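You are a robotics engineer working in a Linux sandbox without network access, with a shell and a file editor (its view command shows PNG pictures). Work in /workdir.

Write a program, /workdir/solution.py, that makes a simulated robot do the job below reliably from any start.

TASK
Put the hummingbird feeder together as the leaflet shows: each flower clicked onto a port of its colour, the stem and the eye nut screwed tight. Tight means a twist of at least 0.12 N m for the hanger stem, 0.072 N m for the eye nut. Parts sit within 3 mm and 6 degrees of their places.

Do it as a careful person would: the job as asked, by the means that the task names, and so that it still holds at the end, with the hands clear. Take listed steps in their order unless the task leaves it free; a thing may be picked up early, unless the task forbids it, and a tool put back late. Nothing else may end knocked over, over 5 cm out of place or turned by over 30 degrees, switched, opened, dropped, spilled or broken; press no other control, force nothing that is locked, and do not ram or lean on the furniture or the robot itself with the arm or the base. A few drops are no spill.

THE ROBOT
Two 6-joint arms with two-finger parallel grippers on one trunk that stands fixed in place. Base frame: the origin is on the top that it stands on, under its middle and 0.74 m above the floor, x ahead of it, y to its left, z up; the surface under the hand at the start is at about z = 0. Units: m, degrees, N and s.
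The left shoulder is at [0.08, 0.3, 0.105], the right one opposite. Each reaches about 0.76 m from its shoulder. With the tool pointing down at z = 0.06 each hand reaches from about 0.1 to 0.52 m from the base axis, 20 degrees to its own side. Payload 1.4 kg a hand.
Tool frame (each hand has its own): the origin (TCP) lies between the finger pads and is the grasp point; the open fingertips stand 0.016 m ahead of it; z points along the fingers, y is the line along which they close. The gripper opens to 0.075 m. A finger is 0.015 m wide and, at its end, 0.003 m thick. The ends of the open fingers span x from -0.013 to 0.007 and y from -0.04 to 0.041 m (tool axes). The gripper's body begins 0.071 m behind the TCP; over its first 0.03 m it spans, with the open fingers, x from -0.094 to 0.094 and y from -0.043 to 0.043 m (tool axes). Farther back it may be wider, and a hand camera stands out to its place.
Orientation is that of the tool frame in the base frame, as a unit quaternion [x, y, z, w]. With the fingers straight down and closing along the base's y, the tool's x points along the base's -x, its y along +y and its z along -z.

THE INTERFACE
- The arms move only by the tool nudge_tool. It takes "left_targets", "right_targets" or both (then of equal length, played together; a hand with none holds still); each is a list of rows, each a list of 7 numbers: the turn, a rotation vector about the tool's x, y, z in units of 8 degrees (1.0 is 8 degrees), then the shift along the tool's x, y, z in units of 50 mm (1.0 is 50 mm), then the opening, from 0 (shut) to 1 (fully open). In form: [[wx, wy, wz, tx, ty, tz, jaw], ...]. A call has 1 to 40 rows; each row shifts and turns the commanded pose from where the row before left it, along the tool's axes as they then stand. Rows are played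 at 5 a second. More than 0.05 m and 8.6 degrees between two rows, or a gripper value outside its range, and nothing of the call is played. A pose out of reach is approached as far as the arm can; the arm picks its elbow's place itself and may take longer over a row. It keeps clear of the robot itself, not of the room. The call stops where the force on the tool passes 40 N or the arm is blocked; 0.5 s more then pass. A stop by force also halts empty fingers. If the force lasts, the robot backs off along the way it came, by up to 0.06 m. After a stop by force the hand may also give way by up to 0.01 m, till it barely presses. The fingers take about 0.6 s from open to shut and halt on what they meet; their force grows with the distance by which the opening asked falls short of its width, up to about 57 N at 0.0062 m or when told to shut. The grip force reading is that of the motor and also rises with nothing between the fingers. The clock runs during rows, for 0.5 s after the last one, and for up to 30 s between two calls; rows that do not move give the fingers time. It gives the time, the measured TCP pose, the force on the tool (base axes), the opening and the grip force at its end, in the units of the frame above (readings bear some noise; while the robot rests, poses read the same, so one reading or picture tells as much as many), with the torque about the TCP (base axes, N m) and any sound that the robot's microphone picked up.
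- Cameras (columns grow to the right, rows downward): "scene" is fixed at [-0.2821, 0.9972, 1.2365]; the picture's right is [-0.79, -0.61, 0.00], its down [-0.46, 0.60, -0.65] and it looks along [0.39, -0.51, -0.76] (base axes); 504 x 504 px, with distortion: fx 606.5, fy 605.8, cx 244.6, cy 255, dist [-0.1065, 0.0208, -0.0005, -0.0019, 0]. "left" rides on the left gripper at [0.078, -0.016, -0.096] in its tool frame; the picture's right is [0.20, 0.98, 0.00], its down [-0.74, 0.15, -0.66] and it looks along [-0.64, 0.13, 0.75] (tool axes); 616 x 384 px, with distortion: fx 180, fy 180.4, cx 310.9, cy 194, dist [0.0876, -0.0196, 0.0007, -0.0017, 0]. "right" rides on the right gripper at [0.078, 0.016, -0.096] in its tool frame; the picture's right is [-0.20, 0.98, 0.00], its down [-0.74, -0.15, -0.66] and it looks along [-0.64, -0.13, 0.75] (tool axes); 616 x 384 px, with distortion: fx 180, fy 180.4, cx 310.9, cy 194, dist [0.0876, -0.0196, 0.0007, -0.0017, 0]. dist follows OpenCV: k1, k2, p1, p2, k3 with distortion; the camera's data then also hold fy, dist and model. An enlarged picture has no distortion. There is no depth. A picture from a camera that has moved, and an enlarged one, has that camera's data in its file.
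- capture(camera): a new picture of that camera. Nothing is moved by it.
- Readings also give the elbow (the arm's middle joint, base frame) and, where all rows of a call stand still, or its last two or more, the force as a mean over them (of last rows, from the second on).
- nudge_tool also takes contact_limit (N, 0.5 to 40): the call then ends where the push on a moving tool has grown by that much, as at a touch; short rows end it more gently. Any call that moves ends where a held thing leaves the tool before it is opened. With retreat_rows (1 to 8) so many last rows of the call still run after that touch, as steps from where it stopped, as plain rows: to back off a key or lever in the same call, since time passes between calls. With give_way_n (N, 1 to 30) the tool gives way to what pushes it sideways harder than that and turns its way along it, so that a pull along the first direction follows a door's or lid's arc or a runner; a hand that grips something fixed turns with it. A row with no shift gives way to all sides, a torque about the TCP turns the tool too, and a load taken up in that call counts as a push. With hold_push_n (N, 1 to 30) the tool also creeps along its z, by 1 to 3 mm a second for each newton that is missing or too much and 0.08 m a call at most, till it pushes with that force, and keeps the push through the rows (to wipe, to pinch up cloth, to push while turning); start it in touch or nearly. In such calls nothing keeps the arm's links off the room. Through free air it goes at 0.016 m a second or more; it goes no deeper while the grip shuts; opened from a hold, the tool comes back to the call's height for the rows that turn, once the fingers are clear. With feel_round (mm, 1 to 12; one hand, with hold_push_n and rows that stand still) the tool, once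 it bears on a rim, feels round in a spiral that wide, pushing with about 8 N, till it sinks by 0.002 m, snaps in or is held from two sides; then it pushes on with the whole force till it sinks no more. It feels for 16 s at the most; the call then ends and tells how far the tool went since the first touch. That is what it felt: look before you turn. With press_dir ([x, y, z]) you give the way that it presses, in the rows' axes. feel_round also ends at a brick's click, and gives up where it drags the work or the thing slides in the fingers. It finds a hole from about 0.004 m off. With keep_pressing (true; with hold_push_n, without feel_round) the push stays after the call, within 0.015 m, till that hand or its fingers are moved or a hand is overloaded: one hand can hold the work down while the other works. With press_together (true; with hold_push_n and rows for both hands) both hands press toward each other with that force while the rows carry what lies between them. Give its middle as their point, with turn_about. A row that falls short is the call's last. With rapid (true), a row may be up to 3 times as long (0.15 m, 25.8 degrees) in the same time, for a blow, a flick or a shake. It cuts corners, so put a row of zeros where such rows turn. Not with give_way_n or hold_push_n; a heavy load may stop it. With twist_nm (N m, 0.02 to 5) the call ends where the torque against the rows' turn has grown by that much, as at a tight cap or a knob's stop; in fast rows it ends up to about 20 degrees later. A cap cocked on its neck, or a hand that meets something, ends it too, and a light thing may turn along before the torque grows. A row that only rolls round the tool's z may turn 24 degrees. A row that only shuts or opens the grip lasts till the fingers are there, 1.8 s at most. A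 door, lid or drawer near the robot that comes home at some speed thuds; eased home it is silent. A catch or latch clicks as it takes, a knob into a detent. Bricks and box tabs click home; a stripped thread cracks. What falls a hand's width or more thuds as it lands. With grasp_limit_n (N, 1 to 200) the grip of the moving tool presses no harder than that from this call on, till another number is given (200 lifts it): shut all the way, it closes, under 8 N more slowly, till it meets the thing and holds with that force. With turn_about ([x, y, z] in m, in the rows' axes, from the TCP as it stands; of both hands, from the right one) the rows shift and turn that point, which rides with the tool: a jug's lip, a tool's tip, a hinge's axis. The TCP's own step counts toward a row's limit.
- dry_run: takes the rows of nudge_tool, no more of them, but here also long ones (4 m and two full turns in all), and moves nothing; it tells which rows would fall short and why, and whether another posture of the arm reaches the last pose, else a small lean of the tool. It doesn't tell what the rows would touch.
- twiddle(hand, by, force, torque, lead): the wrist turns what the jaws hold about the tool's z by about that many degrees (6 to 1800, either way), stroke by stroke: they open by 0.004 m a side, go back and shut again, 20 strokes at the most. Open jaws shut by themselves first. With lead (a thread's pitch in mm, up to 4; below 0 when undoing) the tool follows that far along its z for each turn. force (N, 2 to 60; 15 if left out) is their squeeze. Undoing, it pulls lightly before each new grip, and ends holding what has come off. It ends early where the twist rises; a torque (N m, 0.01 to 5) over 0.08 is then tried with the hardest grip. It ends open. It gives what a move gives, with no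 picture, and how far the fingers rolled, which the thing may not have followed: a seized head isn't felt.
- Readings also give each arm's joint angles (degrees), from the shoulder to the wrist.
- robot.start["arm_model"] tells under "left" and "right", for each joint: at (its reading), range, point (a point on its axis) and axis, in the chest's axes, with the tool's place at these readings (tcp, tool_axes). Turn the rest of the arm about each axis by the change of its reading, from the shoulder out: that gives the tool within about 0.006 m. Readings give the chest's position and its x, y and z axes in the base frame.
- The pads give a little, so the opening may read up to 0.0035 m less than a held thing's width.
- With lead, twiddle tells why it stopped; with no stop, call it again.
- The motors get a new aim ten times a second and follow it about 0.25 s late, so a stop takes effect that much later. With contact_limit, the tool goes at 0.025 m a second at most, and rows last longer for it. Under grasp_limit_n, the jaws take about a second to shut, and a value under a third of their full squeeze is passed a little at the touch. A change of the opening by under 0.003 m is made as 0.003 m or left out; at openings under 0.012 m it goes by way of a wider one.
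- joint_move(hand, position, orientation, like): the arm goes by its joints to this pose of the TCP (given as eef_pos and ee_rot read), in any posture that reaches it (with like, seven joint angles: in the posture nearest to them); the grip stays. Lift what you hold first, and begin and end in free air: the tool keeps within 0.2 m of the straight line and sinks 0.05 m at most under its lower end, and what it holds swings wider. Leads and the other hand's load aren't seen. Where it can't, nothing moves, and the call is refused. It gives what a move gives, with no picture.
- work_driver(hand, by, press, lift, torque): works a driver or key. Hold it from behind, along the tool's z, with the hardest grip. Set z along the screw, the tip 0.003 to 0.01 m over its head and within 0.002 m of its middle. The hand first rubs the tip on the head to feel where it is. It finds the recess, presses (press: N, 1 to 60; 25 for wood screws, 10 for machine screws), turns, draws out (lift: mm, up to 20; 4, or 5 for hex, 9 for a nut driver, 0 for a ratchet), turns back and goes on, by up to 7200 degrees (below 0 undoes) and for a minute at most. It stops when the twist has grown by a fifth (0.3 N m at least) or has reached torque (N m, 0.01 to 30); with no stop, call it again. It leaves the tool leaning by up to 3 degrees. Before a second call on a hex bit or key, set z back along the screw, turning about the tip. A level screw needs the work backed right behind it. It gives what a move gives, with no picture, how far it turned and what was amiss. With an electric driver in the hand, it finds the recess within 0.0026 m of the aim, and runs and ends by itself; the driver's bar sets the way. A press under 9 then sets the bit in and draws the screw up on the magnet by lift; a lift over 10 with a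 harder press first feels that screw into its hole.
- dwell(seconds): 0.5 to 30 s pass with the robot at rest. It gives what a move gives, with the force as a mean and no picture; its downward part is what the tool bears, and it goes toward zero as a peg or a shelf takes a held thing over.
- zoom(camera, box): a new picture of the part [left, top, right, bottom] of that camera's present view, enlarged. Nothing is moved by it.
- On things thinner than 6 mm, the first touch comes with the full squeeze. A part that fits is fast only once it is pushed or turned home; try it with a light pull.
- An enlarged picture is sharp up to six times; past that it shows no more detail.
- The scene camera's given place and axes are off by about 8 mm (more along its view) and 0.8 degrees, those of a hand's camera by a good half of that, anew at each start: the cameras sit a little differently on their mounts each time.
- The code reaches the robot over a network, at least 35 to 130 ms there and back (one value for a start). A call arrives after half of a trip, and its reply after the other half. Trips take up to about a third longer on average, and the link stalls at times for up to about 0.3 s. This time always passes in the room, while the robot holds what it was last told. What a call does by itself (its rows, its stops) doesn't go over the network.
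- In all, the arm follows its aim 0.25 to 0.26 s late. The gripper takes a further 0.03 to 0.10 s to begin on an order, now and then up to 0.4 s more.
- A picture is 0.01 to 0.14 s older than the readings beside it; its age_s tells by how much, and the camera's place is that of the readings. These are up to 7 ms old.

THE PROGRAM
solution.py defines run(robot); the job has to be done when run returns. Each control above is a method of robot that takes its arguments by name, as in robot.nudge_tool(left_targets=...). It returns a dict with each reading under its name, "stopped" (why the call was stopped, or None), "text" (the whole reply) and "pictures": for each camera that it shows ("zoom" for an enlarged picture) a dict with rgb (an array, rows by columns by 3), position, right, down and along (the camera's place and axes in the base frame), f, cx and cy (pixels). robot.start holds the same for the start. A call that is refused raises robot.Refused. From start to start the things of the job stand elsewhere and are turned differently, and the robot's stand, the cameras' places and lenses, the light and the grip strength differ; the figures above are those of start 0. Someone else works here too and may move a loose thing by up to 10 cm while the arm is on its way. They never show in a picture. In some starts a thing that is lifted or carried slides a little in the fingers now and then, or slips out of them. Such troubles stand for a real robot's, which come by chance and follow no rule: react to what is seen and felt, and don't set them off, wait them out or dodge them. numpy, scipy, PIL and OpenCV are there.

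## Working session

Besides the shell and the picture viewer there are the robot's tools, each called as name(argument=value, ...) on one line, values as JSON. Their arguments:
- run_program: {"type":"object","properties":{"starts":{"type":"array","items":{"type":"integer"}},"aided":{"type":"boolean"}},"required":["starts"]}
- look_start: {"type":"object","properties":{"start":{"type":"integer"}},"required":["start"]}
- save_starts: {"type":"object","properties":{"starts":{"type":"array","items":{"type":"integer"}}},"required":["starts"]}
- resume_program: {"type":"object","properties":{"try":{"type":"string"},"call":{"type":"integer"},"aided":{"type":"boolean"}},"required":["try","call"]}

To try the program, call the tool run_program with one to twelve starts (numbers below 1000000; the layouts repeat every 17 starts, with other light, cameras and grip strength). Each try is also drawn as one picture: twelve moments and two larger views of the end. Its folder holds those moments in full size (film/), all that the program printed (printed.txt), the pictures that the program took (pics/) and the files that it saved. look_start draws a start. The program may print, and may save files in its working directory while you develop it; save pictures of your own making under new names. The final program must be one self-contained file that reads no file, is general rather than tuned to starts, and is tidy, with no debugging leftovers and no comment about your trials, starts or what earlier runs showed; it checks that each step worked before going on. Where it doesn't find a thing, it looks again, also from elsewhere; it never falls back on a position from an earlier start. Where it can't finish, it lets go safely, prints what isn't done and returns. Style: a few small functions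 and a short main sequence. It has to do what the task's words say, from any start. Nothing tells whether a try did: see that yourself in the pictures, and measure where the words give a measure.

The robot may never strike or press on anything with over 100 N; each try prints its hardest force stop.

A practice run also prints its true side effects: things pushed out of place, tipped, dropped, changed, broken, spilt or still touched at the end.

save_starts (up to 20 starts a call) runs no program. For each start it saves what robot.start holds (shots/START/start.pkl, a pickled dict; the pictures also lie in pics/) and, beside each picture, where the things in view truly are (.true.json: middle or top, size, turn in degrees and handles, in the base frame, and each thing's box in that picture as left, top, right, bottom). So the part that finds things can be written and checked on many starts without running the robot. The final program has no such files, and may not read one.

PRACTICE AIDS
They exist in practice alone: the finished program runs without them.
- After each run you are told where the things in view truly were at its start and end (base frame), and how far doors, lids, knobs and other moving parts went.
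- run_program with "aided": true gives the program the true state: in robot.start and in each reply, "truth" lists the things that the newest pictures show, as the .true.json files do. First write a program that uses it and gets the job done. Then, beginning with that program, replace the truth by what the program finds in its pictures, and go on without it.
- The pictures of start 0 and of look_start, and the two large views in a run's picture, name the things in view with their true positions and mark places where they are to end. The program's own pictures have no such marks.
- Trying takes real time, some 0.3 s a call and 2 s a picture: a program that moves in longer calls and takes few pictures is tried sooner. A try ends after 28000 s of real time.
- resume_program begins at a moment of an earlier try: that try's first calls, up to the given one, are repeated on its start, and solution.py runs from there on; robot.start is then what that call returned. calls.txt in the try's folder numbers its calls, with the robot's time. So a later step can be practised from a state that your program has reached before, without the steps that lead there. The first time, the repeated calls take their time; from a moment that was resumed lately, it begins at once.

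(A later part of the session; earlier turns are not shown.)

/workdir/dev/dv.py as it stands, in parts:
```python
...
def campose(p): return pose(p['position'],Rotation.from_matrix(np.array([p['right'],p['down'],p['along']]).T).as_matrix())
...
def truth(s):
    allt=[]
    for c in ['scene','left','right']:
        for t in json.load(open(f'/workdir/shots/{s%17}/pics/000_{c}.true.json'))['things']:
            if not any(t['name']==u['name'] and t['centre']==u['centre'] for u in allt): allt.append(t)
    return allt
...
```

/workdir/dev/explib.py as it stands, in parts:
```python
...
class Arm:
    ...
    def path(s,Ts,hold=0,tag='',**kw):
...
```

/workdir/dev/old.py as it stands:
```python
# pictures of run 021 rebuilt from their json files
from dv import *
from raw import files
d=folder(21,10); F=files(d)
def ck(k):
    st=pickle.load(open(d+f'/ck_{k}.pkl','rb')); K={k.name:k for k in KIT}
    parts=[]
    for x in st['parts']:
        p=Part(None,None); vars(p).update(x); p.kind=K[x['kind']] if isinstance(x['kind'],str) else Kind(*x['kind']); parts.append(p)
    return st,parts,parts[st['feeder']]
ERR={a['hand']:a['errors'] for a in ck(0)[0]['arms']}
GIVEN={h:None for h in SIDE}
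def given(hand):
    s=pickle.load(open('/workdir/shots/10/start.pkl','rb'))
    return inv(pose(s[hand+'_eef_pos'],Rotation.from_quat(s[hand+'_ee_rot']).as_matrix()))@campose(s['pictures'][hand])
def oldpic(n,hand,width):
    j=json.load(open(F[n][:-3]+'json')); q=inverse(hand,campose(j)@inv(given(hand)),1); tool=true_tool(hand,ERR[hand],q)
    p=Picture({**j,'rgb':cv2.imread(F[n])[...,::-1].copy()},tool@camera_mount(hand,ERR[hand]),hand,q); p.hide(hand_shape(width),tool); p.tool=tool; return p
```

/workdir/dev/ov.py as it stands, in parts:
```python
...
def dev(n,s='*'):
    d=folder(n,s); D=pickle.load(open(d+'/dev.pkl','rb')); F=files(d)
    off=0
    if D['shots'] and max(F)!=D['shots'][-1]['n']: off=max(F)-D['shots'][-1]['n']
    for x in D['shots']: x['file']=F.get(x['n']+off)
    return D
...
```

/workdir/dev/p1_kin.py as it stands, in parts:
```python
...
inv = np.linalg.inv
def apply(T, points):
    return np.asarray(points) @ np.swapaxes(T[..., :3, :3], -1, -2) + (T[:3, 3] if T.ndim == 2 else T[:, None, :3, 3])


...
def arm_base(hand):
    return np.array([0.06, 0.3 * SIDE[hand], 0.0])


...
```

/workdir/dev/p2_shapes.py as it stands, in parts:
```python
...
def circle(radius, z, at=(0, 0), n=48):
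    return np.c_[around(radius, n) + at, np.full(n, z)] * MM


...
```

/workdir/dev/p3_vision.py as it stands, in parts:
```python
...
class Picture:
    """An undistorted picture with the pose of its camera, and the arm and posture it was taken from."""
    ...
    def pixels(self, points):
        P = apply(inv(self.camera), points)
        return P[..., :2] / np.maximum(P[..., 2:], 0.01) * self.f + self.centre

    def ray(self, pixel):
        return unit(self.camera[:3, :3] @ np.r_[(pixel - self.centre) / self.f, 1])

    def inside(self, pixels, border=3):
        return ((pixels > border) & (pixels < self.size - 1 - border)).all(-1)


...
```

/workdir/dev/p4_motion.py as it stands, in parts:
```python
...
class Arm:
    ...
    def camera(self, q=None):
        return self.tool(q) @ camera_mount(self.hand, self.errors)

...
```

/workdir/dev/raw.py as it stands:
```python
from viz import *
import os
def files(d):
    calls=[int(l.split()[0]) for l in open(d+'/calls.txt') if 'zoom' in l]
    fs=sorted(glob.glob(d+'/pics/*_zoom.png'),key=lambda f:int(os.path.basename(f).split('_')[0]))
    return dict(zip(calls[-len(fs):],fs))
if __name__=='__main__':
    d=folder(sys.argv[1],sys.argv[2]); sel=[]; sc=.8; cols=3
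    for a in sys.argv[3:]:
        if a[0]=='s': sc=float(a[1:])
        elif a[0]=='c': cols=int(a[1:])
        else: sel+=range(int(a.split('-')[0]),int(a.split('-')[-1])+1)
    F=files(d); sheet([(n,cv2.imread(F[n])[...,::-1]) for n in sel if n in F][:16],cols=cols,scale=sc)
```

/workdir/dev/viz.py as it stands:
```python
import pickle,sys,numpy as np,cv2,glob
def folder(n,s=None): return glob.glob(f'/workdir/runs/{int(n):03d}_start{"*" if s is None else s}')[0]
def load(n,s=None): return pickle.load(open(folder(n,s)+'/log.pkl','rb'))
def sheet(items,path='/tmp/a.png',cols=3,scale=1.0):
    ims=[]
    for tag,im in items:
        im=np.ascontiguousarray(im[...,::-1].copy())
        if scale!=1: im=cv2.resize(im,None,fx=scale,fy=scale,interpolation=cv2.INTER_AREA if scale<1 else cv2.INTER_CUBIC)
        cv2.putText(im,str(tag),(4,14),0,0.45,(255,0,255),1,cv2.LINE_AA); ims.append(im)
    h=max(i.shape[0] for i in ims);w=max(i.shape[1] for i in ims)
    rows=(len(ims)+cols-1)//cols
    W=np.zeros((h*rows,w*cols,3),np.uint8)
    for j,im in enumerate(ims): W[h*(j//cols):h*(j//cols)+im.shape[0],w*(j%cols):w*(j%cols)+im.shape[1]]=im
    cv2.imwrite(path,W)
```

```bash
cd /workdir; cut -c1-150 runs/022_start10/printed.txt | grep -v "creep\|twist False" | head -110; ls -la --time-style=full-iso runs/022_start10 runs/022_start10/pics | awk '{print $7,$9}' | sed -n '1,30p'
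```

```text
[759 1091s] travel left [-27.  21.   5. -54.   0.   1.] lean 31
[760 1091s] look rain guard True [458.9  99.5  -0.9] tilt [0.1 0.1]
[762 1093s] look rain guard True [459.1  99.8  -0.8] tilt [0.1 0.1]
[766 1097s] held 0.96 width 22.5 [15.2  0.4 34.5] tilt [ 0.3 -0.3]
[767 1102s] travel left [-70.  -0.  -8. -20.   3.   9.] lean 33
[768 1102s] held 0.94 width 22.5 [15.2  0.4 34.7] tilt [ 0.6 -0.3]
[768 1102s] look basin True [248.7  21.2   0.3] tilt [-0.4 -0.1]
[769 1104s] bring left [-54.  -2.  -6. -21.  -4.  -5.] lean 33 w 22.5
[771 1106s] held 0.93 width 22.5 [15.2  0.4 34.6] tilt [-2.2 -0.3]
[771 1106s] look basin True [247.3  19.9  -0.2] tilt [-0.7  0.6]
[774 1109s] held 0.93 width 22.5 [15.2  0.4 34.6] tilt [-1.  1.]
[774 1109s] look basin True [247.1  19.8  -0.2] tilt [-0.5  0.7]
[776 1111s] aligned [0. 0.] [-0.1 -0.4 53. ] tilt [-0.5  0.3] F [1.3, -3.1, 2.6]
[777 1113s] tap [ 0.9  0.1 51. ] tilt [-1.2  1. ] F [-0.8, -1.7, 5.0]
[780 1116s] held 0.91 width 22.5 [15.2  0.4 34.7] tilt [-1.7  0.5]
[780 1116s] look basin True [247.5  20.1   0.2] tilt [-0.6  0.7]
[783 1119s] held 0.93 width 22.5 [15.1  0.4 34.7] tilt [-1.   0.1]
[783 1119s] look basin True [247.6  19.9  -0.2] tilt [-0.5  0.7]
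[785 1122s] aligned [0. 0.] [ 0.4  0.  51.5] tilt [0.1 0. ] F [-0.8, -1.4, 1.3]
[786 1123s] tap [ 1.2 -1.1 46.1] tilt [0.2 0.1] F [-0.1, 0.2, 1.5]
[787 1126s] slid [ 1.2 -2.7  0.7] tilt [-0.6  0.5] F [1.6, -1.7, 4.0]
[790 1129s] look basin True [247.7  18.8  -0.1] tilt [-0.2 -0.2]
[790 1129s] CK 13 mount rain guard real 2973 cpu 3
[791 1133s] travel left [ 45. -10.   8. -10.   0.   0.] lean 15
[792 1136s] travel right [ 28.  35. -14. -52.  -6.  -9.] lean 31
[793 1136s] look ant moat True [522.7 -68.8  -0.3] tilt [0.4 0.2]
[795 1138s] look ant moat True [521.7 -68.9   0.1] tilt [1.3 0.3]
[799 1143s] held 1.00 width 54.5 [ 7.8  0.5 21.3] tilt [0.7 0.3]
[800 1146s] travel right [ 52.   2.  -8. -27.   5.   7.] lean 33
[801 1146s] held 0.91 width 54.5 [ 7.2  0.3 22.1] tilt [-0.6 -1. ]
[801 1146s] look basin True [244.4  20.    0.7] tilt [-0.7 -0.3]
[802 1148s] bring right [ 60.   1.  -7. -27.  -0.   1.] lean 32 w 54.5
[804 1150s] held 0.90 width 54.5 [ 7.   0.2 22.2] tilt [ 0.2 -1.1]
[804 1150s] look basin True [244.2  18.9   0.6] tilt [-0. -0.]
[807 1153s] held 0.89 width 54.5 [ 7.2  0.3 22.1] tilt [ 0.5 -0.4]
[807 1153s] look basin True [244.1  18.5   0.3] tilt [-0.   0.1]
[811 1158s] held 0.91 width 54.5 [ 7.1  0.2 22.1] tilt [-0.1 -1.2]
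[811 1158s] look basin True [245.   18.7   0.8] tilt [-0.2  0. ]
[814 1160s] held 0.93 width 54.5 [ 7.3  0.3 21.8] tilt [0.4 0.1]
[814 1160s] look basin True [243.1  18.8   0.4] tilt [-0.1  0.2]
[816 1163s] aligned [0. 0.] [-0.3  0.9 39.6] tilt [-0.1  0.1] F [0.3, 0.2, 2.1]
[817 1165s] tap [ 0.1  0.4 29.7] tilt [0.2 0.3] F [0.3, -0.2, 2.2]
[818 1167s] slid [0.5 1.6 1.3] tilt [-0.7 -0.5] F [1.2, 0.9, 4.4]
[821 1170s] look basin False [243.1  18.8   0.4] tilt [-0.1  0.2]
[821 1170s] CK 14 mount ant moat real 3044 cpu 5
[822 1174s] travel right [-45. -10.   8. -10.   0.   0.] lean 12
[823 1177s] travel left [ 40.  33.  -6. -14.  21. -65.] lean 24
[824 1177s] look eye nut True [255.7 607.6   3.6] tilt [-0.2 -0.1]
[826 1179s] look eye nut True [256.1 607.8   3.8] tilt [-0.3  0. ]
[833 1187s] held 0.98 width 25.0 [-7.6  0.3 18. ] tilt [ 49.9 -28.2]
[834 1192s] travel left [-60. -31.  37. -69.   8.   4.] lean 64
[835 1192s] held 0.72 width 25.0 [-7.6 -0.6 18. ] tilt [ 2.4 -0.7]
[835 1192s] look basin True [247.5  16.7   0.2] tilt [-0.  0.]
[835 1192s] bring left [-61. -31.  38. -67.   8.   4.] lean 64 w 25.0
[837 1194s] held 0.61 width 25.0 [-7.6 -0.5 17.9] tilt [ 0.3 -0.6]
[837 1194s] look basin True [249.6  17.5   0.3] tilt [0.1 0. ]
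[840 1197s] held 0.70 width 25.0 [-7.7 -1.1 17.9] tilt [-0.3  0.1]
[840 1197s] look basin True [250.6  16.6   0.5] tilt [-0.5  0.4]
[842 1200s] aligned [0. 0.] [ 0.4  0.  13.5] tilt [-0.1 -0.6] F [-0.5, -0.2, 1.1]
[843 1201s] tap [ 0.1 -4.1 11.7] tilt [-0.1  0.9] F [-0.8, -1.0, 3.5]
[846 1204s] held 0.84 width 25.0 [-7.7 -0.1 17.9] tilt [-3.4 -1. ]
[846 1204s] look basin True [247.9  17.3   0.6] tilt [-0.  -0.1]
[849 1207s] held 0.89 width 25.0 [-7.6 -0.  17.9] tilt [-0.2 -1.4]
[849 1207s] look basin True [249.6  16.7   0.2] tilt [-0.2  0.2]
[851 1210s] aligned [0. 0.] [-0.5 -0.5 14.7] tilt [-0.3 -1.7] F [-1.7, 2.2, -3.6]
[852 1212s] tap [-0.7 -1.8 11.9] tilt [-0.5 -2.4] F [-0.3, 2.1, -2.9]
[855 1214s] held 0.81 width 25.0 [-7.7 -0.9 17.9] tilt [1.4 2.2]
[855 1214s] look basin True [247.8  16.7   0.6] tilt [-0.1  0.1]
[858 1218s] held 0.76 width 25.0 [-7.6 -0.4 17.9] tilt [-2.  -1.5]
[858 1218s] look basin True [249.3  15.4   0.3] tilt [-0.6  0.5]
[860 1220s] aligned [1.6 0. ] [ 1.8  0.1 12.7] tilt [-2.4  0.4] F [0.3, 0.4, 2.2]
[861 1222s] tap [-0.6 -4.8 12.1] tilt [-1.6  2.2] F [-0.1, -1.8, 2.9]
[864 1224s] held 0.74 width 25.0 [-7.6 -0.7 17.9] tilt [-0.6  1.5]
[864 1224s] look basin True [246.9  16.9   0.5] tilt [ 0.4 -0.1]
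[867 1227s] held 0.74 width 25.0 [-7.6 -0.7 17.9] tilt [1.4 0.3]
[867 1227s] look basin True [249.8  16.8   0.5] tilt [-0.4  0.4]
[871 1231s] held 0.79 width 25.0 [-7.6 -0.5 17.9] tilt [-3.1 -1.5]
[871 1231s] look basin True [248.   17.    0.4] tilt [-0.1  0.1]
[874 1234s] held 0.74 width 25.0 [-7.7 -0.5 17.9] tilt [1.5 1.7]
[874 1234s] look basin True [249.4  16.5   0.4] tilt [-0.3  0.3]
[876 1238s] aligned [0.5 1.5] [ 0.   1.6 13.4] tilt [ 2.5 -0.8] F [-1.4, 1.0, 0.3]
[877 1239s] tap [0.1 1.1 5.1] tilt [ 2.6 -1. ] F [-2.0, 0.3, 3.9]
[878 1241s] slid [-2.8  0.1  5.4] tilt [1.9 0.5] F [1.1, 2.1, 2.6]
[881 1243s] look basin True [248.9  17.1   0.7] tilt [ 0.6 -0.2]
[881 1243s] CK 15 mount eye nut real 3198 cpu 7
[882 1247s] travel left [ 45. -10.   8. -10.   0.   0.] lean 15
[883 1253s] travel right [ 55.  16. -23.  -7.  19.  55.] lean 24
[884 1253s] look basin True [244.7  18.1   0.4] tilt [ 0.1 -0.5]
[893 1266s] look basin True [246.3  17.4   0.2] tilt [ 0.  -0.6]
[902 1279s] look basin True [246.6  17.1   0.2] tilt [-0.2 -0.6]
[911 1292s] look basin True [246.8  17.6   0. ] tilt [-0.4 -0.7]
[920 1305s] look basin True [246.4  17.    0.5] tilt [-0.3 -0.6]
[929 1318s] look basin True [246.   17.3   0.6] tilt [-0.2 -0.8]
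[938 1331s] look basin True [246.3  16.7   0.2] tilt [-0.2 -0.7]
[947 1344s] look basin True [246.5  16.7   0.4] tilt [-0.2 -0.9]
[956 1357s] look basin True [246.6  16.1   0.5] tilt [-0.3 -0.7]
[965 1370s] look basin True [246.6  16.1   0.6] tilt [-0.3 -0.7]
[974 1383s] look basin True [246.6  16.2   0.7] tilt [-0.3 -0.8]
[983 1397s] look basin True [246.6  15.5   0.5] tilt [-0.2 -0.6]
[992 1410s] look basin True [246.5  15.7   0.4] tilt [-0.3 -0.6]
[1001 1423s] look basin True [246.7  15.6   0.4] tilt [-0.2 -0.5]
[1006 1430s] twist True 12 0.24 202.9
[1008 1431s] look basin True [245.1  16.8   0.5] tilt [-0.5 -0.5]
[1008 1431s] CK 16 screw eye nut real 3822 cpu 9
 
 
17:25:34.935213687 .
16:20:49.879049822 ..
00:00:00.000000000 calls.txt
17:10:23.763265698 ck_13.pkl
17:11:34.711178248 ck_14.pkl
17:14:08.699979775 ck_15.pkl
17:24:32.919550211 ck_16.pkl
17:24:32.920464862 dev.pkl
17:25:34.907213686 film
00:00:00.000000000 film.png
17:24:32.767805413 pics
17:24:32.919550211 printed.txt
16:20:49.886322977 solution.py
 
 
 
17:24:32.767805413 .
17:25:34.935213687 ..
00:00:00.000000000 1008_zoom.json
00:00:00.000000000 1008_zoom.png
00:00:00.000000000 1017_zoom.json
00:00:00.000000000 1017_zoom.png
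00:00:00.000000000 1026_zoom.json
00:00:00.000000000 1026_zoom.png
00:00:00.000000000 1036_zoom.json
00:00:00.000000000 1036_zoom.png
00:00:00.000000000 1045_zoom.json
00:00:00.000000000 1045_zoom.png
```

View /workdir/runs/022_start10/film.png

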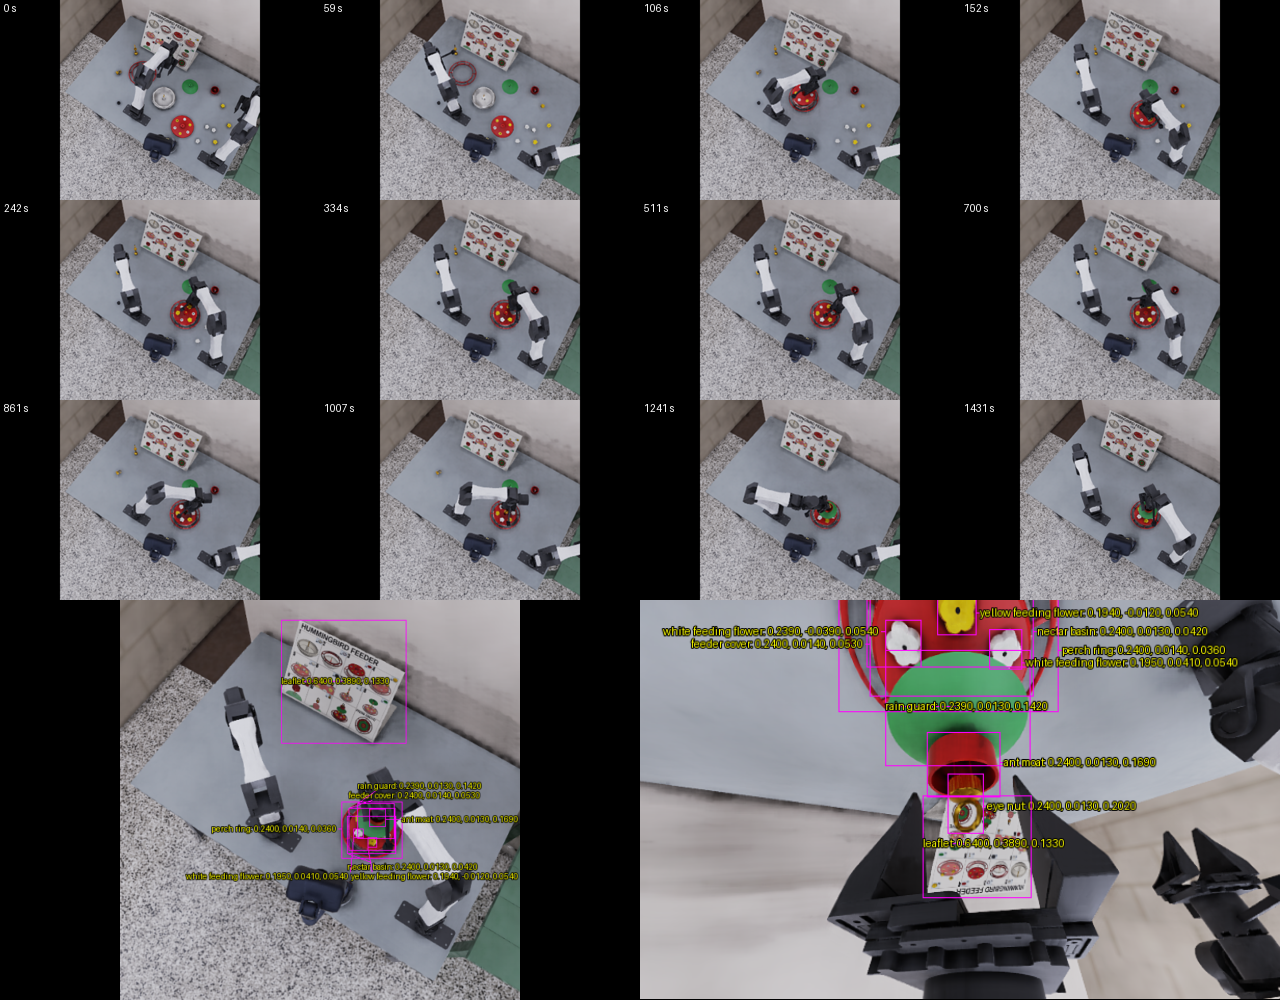

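```bash
cd /workdir/runs; for d in 008* 012* 021* 020* 019*; do echo $d $(stat -c %y $d/solution.py | cut -c12-19) $(stat -c %y $d/printed.txt | cut -c12-19) $(stat -c %y $d/pics | cut -c12-19) $(stat -c %y $d/film 2>/dev/null| cut -c12-19) $(tail -1 $d/calls.txt); done; for k in 0 1 2 3 4 5 6 7 8 9 10 11 12; do echo -n "$k $(stat -c %y 021_start10/ck_$k.pkl | cut -c12-19) "; done; echo; grep CK 021_start10/printed.txt | tr '\n' ' '; echo; grep CK 021_start9/printed.txt | tr '\n' ' '; ls 021_start9 021_start12; tail -3 021_start12/printed.txt | cut -c1-200;  grep CK 021_start12/printed.txt | tr '\n' ' '
```

```text
008_start0 12:28:07 12:28:08 12:29:12 12:29:20 46 36.4 s zoom
008_start1 12:27:43 12:27:44 12:28:50 12:28:58 46 37.0 s zoom
008_start3 12:28:05 12:28:06 12:29:12 12:29:20 46 35.5 s zoom
008_start4 12:27:43 12:27:43 12:28:48 12:28:56 46 38.5 s zoom
008_start6 12:27:40 12:27:41 12:28:51 12:28:59 46 38.2 s zoom
008_start7 12:27:40 12:28:06 12:28:47 12:28:56 46 34.6 s zoom
012_start1 13:00:47 13:01:05 13:00:47 13:02:12 37 66.1 s nudge_tool
012_start4 13:00:47 13:01:06 13:00:48 13:02:13 37 65.4 s nudge_tool
012_start9 13:00:42 13:01:02 13:00:43 13:02:10 37 65.6 s nudge_tool
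021_start10 13:55:39 16:04:07 16:03:54 16:10:46 1717 2519.1 s nudge_tool
021_start12 13:55:38 15:07:58 15:08:35
021_start9 13:55:39 14:32:25 14:42:29 14:43:18 624 832.9 s zoom
020_start12 13:44:28 13:46:44 13:47:36 262 371.5 s nudge_tool
019_start12 13:34:08 13:40:10 13:40:13 13:40:32 279 395.1 s zoom
0 13:57:09 1 13:58:23 2 13:59:19 3 13:59:55 4 14:01:24 5 14:02:55 6 14:04:27 7 14:06:01 8 14:24:28 9 14:44:50 10 14:46:17 11 14:47:59 12 14:56:57 
[34 29s] CK 0  [59 89s] CK 1 mount perch ring [82 117s] CK 2 mount cover [94 132s] CK 3 centre_feeder  [127 176s] CK 4 mount yellow flower [154 211s] CK 5 mount yellow flower [181 246s] CK 6 mount yellow flower [208 280s] CK 7 mount white flower [463 622s] CK 8 mount white flower [605 818s] CK 9 mount white flower [631 865s] CK 10 mount sealing ring [667 918s] CK 11 mount hanger stem [758 1086s] CK 12 screw hanger stem 
[34 27s] CK 0  [64 88s] CK 1 mount perch ring [94 123s] CK 2 mount cover [106 138s] CK 3 centre_feeder  [139 182s] CK 4 mount yellow flower [165 217s] CK 5 mount yellow flower [194 256s] CK 6 mount yellow flower [221 294s] CK 7 mount white flower [246 331s] CK 8 mount white flower [279 377s] CK 9 mount white flower [303 410s] CK 10 mount sealing ring [326 436s] CK 11 mount hanger stem [417 581s] CK 12 screw hanger stem 021_start12:
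ck_0.pkl
ck_1.pkl
ck_10.pkl
ck_11.pkl
ck_12.pkl
ck_2.pkl
ck_3.pkl
ck_4.pkl
ck_5.pkl
ck_6.pkl
ck_7.pkl
ck_8.pkl
ck_9.pkl
pics
printed.txt
solution.py

021_start9:
calls.txt
ck_0.pkl
ck_1.pkl
ck_10.pkl
ck_11.pkl
ck_12.pkl
ck_2.pkl
ck_3.pkl
ck_4.pkl
ck_5.pkl
ck_6.pkl
ck_7.pkl
ck_8.pkl
ck_9.pkl
film
film.png
pics
printed.txt
solution.py
[926 1295s] tap [ 0.4  1.  44.3] tilt [ 1.8 -1.6] F [1.2, 2.2, 3.0]
[942 1318s] aligned [-1.3  0.9] [-0.7  1.1 52.2] tilt [ 2.2 -0.5] F [-0.3, -1.6, -0.2]
[943 1320s] tap [-0.7  1.  44.8] tilt [2.5 0.1] F [0.0, -0.9, 2.1]
[34 29s] CK 0  [59 89s] CK 1 mount perch ring [97 137s] CK 2 mount cover [97 137s] CK 3 centre_feeder  [124 171s] CK 4 mount yellow flower [166 224s] CK 5 mount yellow flower [200 266s] CK 6 mount yellow flower [234 307s] CK 7 mount white flower [268 350s] CK 8 mount white flower [482 621s] CK 9 mount white flower [519 670s] CK 10 mount sealing ring [542 698s] CK 11 mount hanger stem [624 856s] CK 12 screw hanger stem tail: cannot open '021_start12/calls.txt' for reading: No such file or directory
stat: cannot statx '020_start12/pics': No such file or directory
```

```bash
cd /workdir/dev; python3 ov.py 22 10 801 807 821 833 835 837 840 846 881 884 893 1008 s0.72 c3; python3 - <<'E'
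import pickle
L=pickle.load(open('/workdir/runs/022_start10/dev.pkl','rb'))['log']
print([(l['n'],l['r']['right_torque'][2],l['r']['right_contact_force'][2]) for l in L if l['n']>884 and (l['n']-887)%9<3])
E
```

```text
[(887, 0.08, 8.5), (888, 0.08, 3.9), (889, 0.07, 3.0), (896, 0.1, 8.0), (897, 0.11, 3.9), (898, 0.09, 4.2), (905, 0.06, 7.2), (906, 0.08, 1.5), (907, 0.04, 1.8), (914, 0.09, 7.4), (915, 0.05, 1.6), (916, 0.06, 2.9), (923, 0.05, 8.5), (924, 0.07, 3.4), (925, 0.05, 4.0), (932, 0.08, 8.9), (933, 0.07, 2.4), (934, 0.06, 3.5), (941, 0.05, 6.1), (942, 0.04, 1.5), (943, 0.04, 1.3), (950, 0.04, 6.2), (951, 0.07, 1.8), (952, 0.1, 0.6), (959, 0.08, 8.1), (960, 0.04, 1.6), (961, 0.05, 1.8), (968, 0.08, 8.2), (969, 0.06, 3.9), (970, 0.04, 5.5), (977, 0.07, 7.9), (978, 0.07, 3.1), (979, 0.03, 4.4), (986, 0.08, 7.0), (987, 0.06, 1.9), (988, 0.04, 0.6), (995, 0.07, 8.6), (996, 0.07, 3.0), (997, 0.1, 3.8), (1004, 0.22, 7.4), (1005, 0.55, 3.3), (1006, 0.24, 0.0)]
```

View /tmp/a.png

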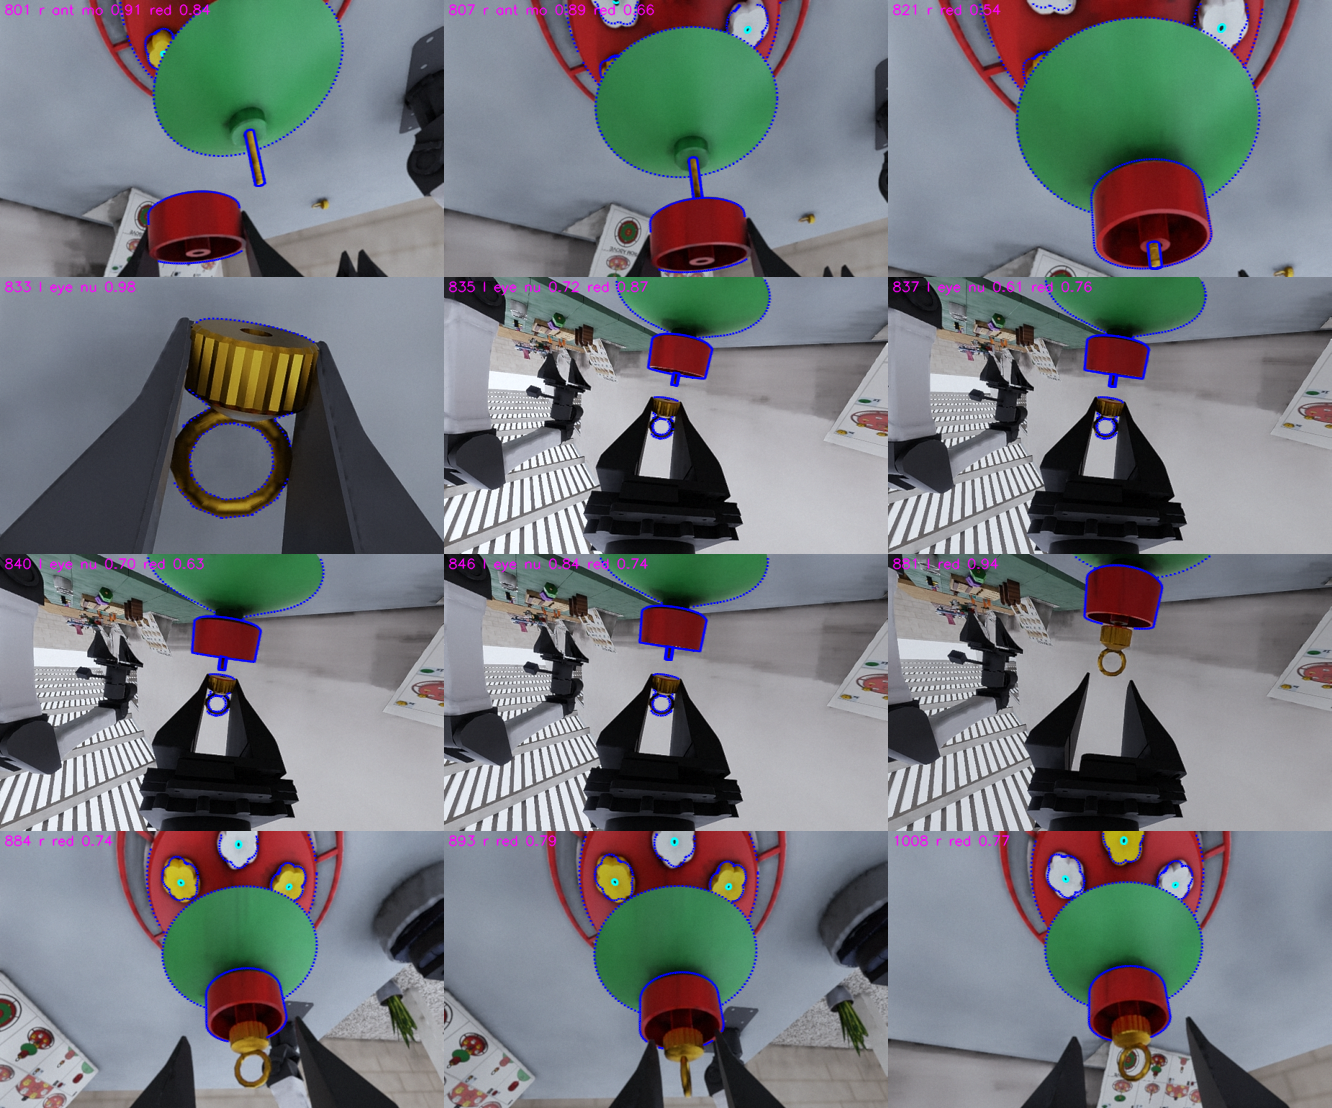

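```bash
cd /workdir/dev; cat > t21.py <<'E'
from old import *
out=[]
for n in range(1,35):
    if n not in F: continue
    j=json.load(open(F[n][:-3]+'json'))
    if j['f']>260: continue
    hand='left' if j['position'][1]>0 else 'right'
    try: p=oldpic(n,hand,.075)
    except Exception as e: continue
    im=p.rgb.copy(); ok=False
    for c,r,zs in [(arm_base('left'),35,(20,60)),(arm_base('right'),35,(20,60)),(np.zeros(3),35,(0,))]:
        for z in zs:
            P=circle(r,z,n=40)+c
            if (apply(inv(p.camera),P)[:,2]>.03).all():
                u=p.pixels(P); ok|=p.inside(u).mean()>.5
                for v in u: cv2.circle(im,tuple(np.int32(v)),1,(0,255,0),-1)
    if ok: out.append((n,im))
sheet(out[:6],cols=2)
E
python3 t21.py; python3 - <<'E'
import sys; sys.path.insert(0,'/workdir/dev')
from dv import *
for s in range(17):
    L=[]
    for t in truth(s):
        c=np.array(t['centre'][:2]); d=[np.linalg.norm(c-x) for x in ((.06,.3),(.06,-.3),(0,0))]
        if min(d)<.135: L.append((t['name'][:7],t['centre'][:2],round(min(d),3)))
    print(s,L)
E
```

```text
0 [('white f', [0.045, -0.117], np.float64(0.125)), ('white f', [0.069, 0.102], np.float64(0.123))]
1 [('white f', [0.136, -0.337], np.float64(0.085))]
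2 [('white f', [0.151, -0.265], np.float64(0.097)), ('white f', [0.101, -0.061], np.float64(0.118))]
3 []
4 [('sealing', [0.123, -0.054], np.float64(0.134)), ('eye nut', [0.061, 0.106], np.float64(0.122))]
5 []
6 []
7 [('sealing', [0.146, 0.215], np.float64(0.121)), ('white f', [0.122, -0.394], np.float64(0.113))]
8 [('white f', [0.097, 0.179], np.float64(0.127))]
9 [('sealing', [0.176, 0.238], np.float64(0.132))]
10 [('yellow ', [0.186, -0.252], np.float64(0.135))]
11 []
12 [('white f', [0.176, -0.351], np.float64(0.127))]
13 [('sealing', [0.073, 0.052], np.float64(0.09))]
14 [('yellow ', [0.161, -0.233], np.float64(0.121)), ('white f', [-0.001, 0.082], np.float64(0.082))]
15 [('white f', [0.033, -0.421], np.float64(0.124)), ('eye nut', [0.157, 0.255], np.float64(0.107))]
16 [('eye nut', [0.127, 0.197], np.float64(0.123))]
```

View /tmp/a.png

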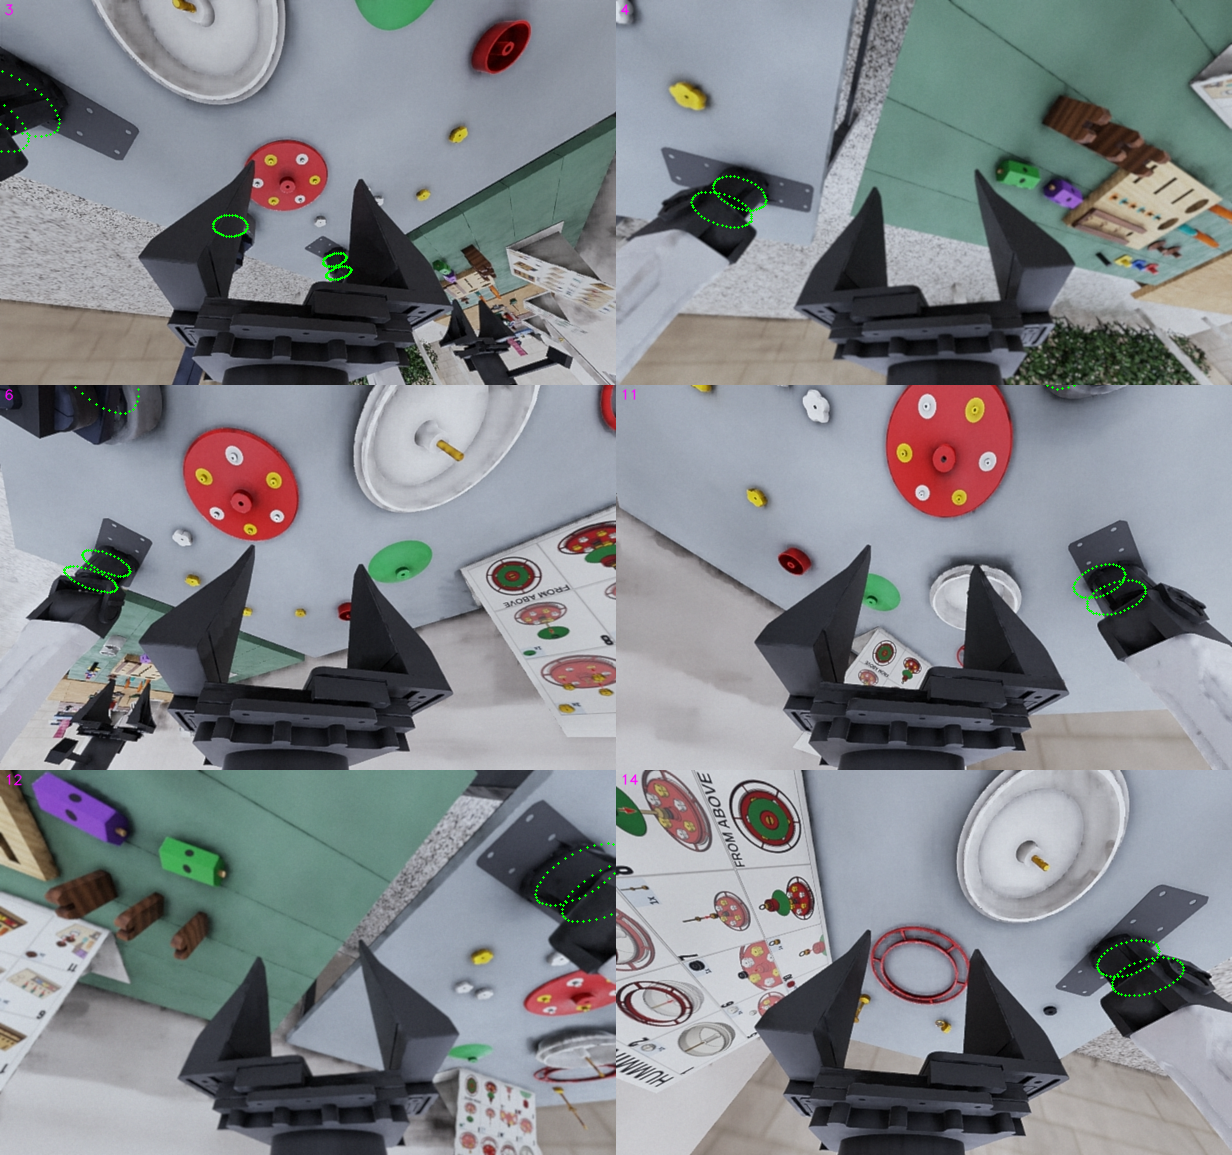

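```bash
cd /workdir/dev; cat > t22.py <<'E'
from old import *
c=[]
for n in sorted(F):
    j=json.load(open(F[n][:-3]+'json'))
    P=apply(inv(campose(j)),np.array([[0,0,0.],[-.03,0,.1]])); u=P[:,:2]/P[:,2:]*j['f']+(j['cx'],j['cy'])
    if (P[:,2]>.05).all() and (u>20).all() and (u<(596,364)).all(): c.append((n,np.round(j['position'],2),u[0].round()))
print(c[:30]); out=[]
for n,pos,_ in c:
    if n not in [int(a) for a in sys.argv[1:]]: continue
    j=json.load(open(F[n][:-3]+'json')); p=Picture({**j,'rgb':cv2.imread(F[n])[...,::-1].copy()},campose(j))
    im=(255*(p.rgb/255.)**.6).astype(np.uint8)
    for z in (0,100,200):
        for v in p.pixels(circle(60,z,at=(-.3*z,0),n=40)): cv2.circle(im,tuple(np.int32(v)),1,(0,255,0),-1)
    out.append((n,im))
s=pickle.load(open('/workdir/shots/14/start.pkl','rb'))['pictures']['scene']; p=Picture(s,campose(s)); im=cv2.resize((255*(p.rgb/255.)**.6).astype(np.uint8),None,fx=3,fy=3,interpolation=cv2.INTER_CUBIC)
for z in (0,100,200):
    for v in p.pixels(circle(60,z,at=(-.3*z,0),n=40)): cv2.circle(im,tuple(np.int32(v*3)),1,(0,255,0),-1)
u=np.int32(p.pixels(np.zeros(3))*3); out.append(('scene',im[u[1]-150:u[1]+234,max(0,u[0]-300):u[0]+316]))
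sheet(out,cols=2)
E
python3 t22.py
```

```text
[(3, array([0.31, 0.16, 0.29]), array([240., 224.])), (15, array([ 0.33, -0.42,  0.28]), array([509., 237.])), (22, array([0.32, 0.42, 0.29]), array([112., 238.])), (34, array([ 0.31, -0.15,  0.28]), array([376., 224.])), (758, array([0.31, 0.11, 0.22]), array([162., 218.]))]
```

```bash
cd /workdir/dev; python3 t22.py 3 15 22 34 758 >/dev/null
```

```text
(no output)
```

View /tmp/a.png

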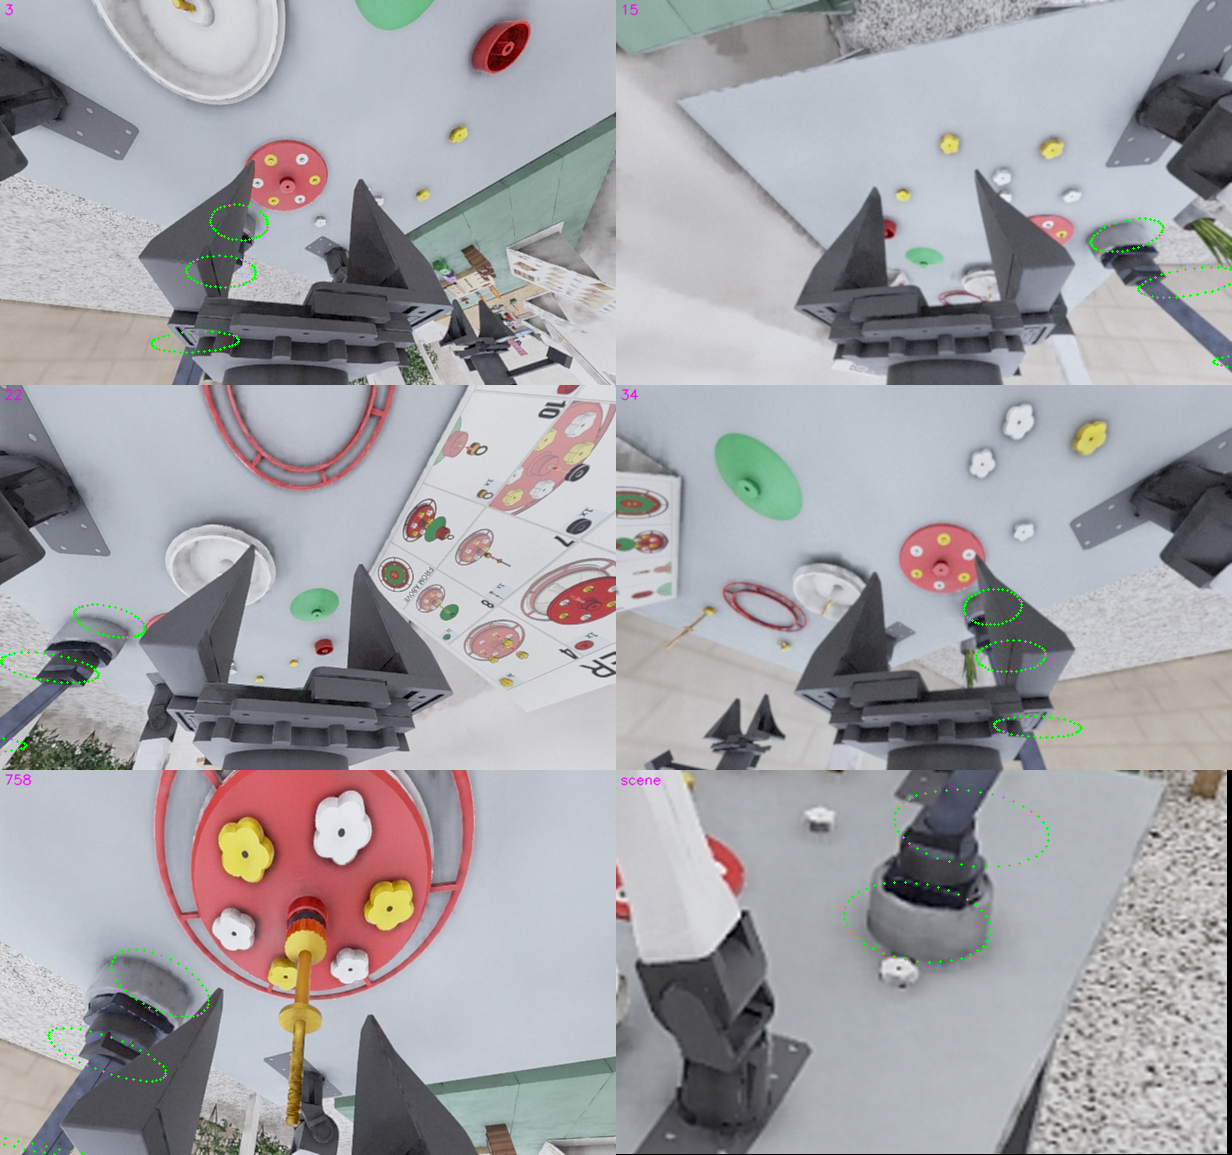

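```bash
cd /workdir/dev; python3 - <<'E'
from old import *
for n,px in [(15,[(539,283),(612,345)]),(22,[(55,305),(0,357)]),(758,[(80,290),(10,365)]),(3,[(185,380)])]:
    j=json.load(open(F[n][:-3]+'json')); p=Picture({**j,'rgb':cv2.imread(F[n])},campose(j))
    for u in px:
        r=p.ray(np.array(u)); c=p.camera[:3,3]; print(n,np.round((c-r*c[1]/r[1])*1e3))
E
python3 - <<'E'
import cv2
im=cv2.imread('/workdir/start0/pics/000_scene.png'); cv2.imwrite('/tmp/a.png',cv2.resize(im,None,fx=1.6,fy=1.6,interpolation=cv2.INTER_CUBIC))
E
```

```text
15 [10. -0. 98.]
15 [-18.   0. 185.]
22 [ -4.   0. 134.]
22 [-19.   0. 200.]
758 [-129.    0.   85.]
758 [-206.    0.  184.]
3 [-72.   0. 240.]
```

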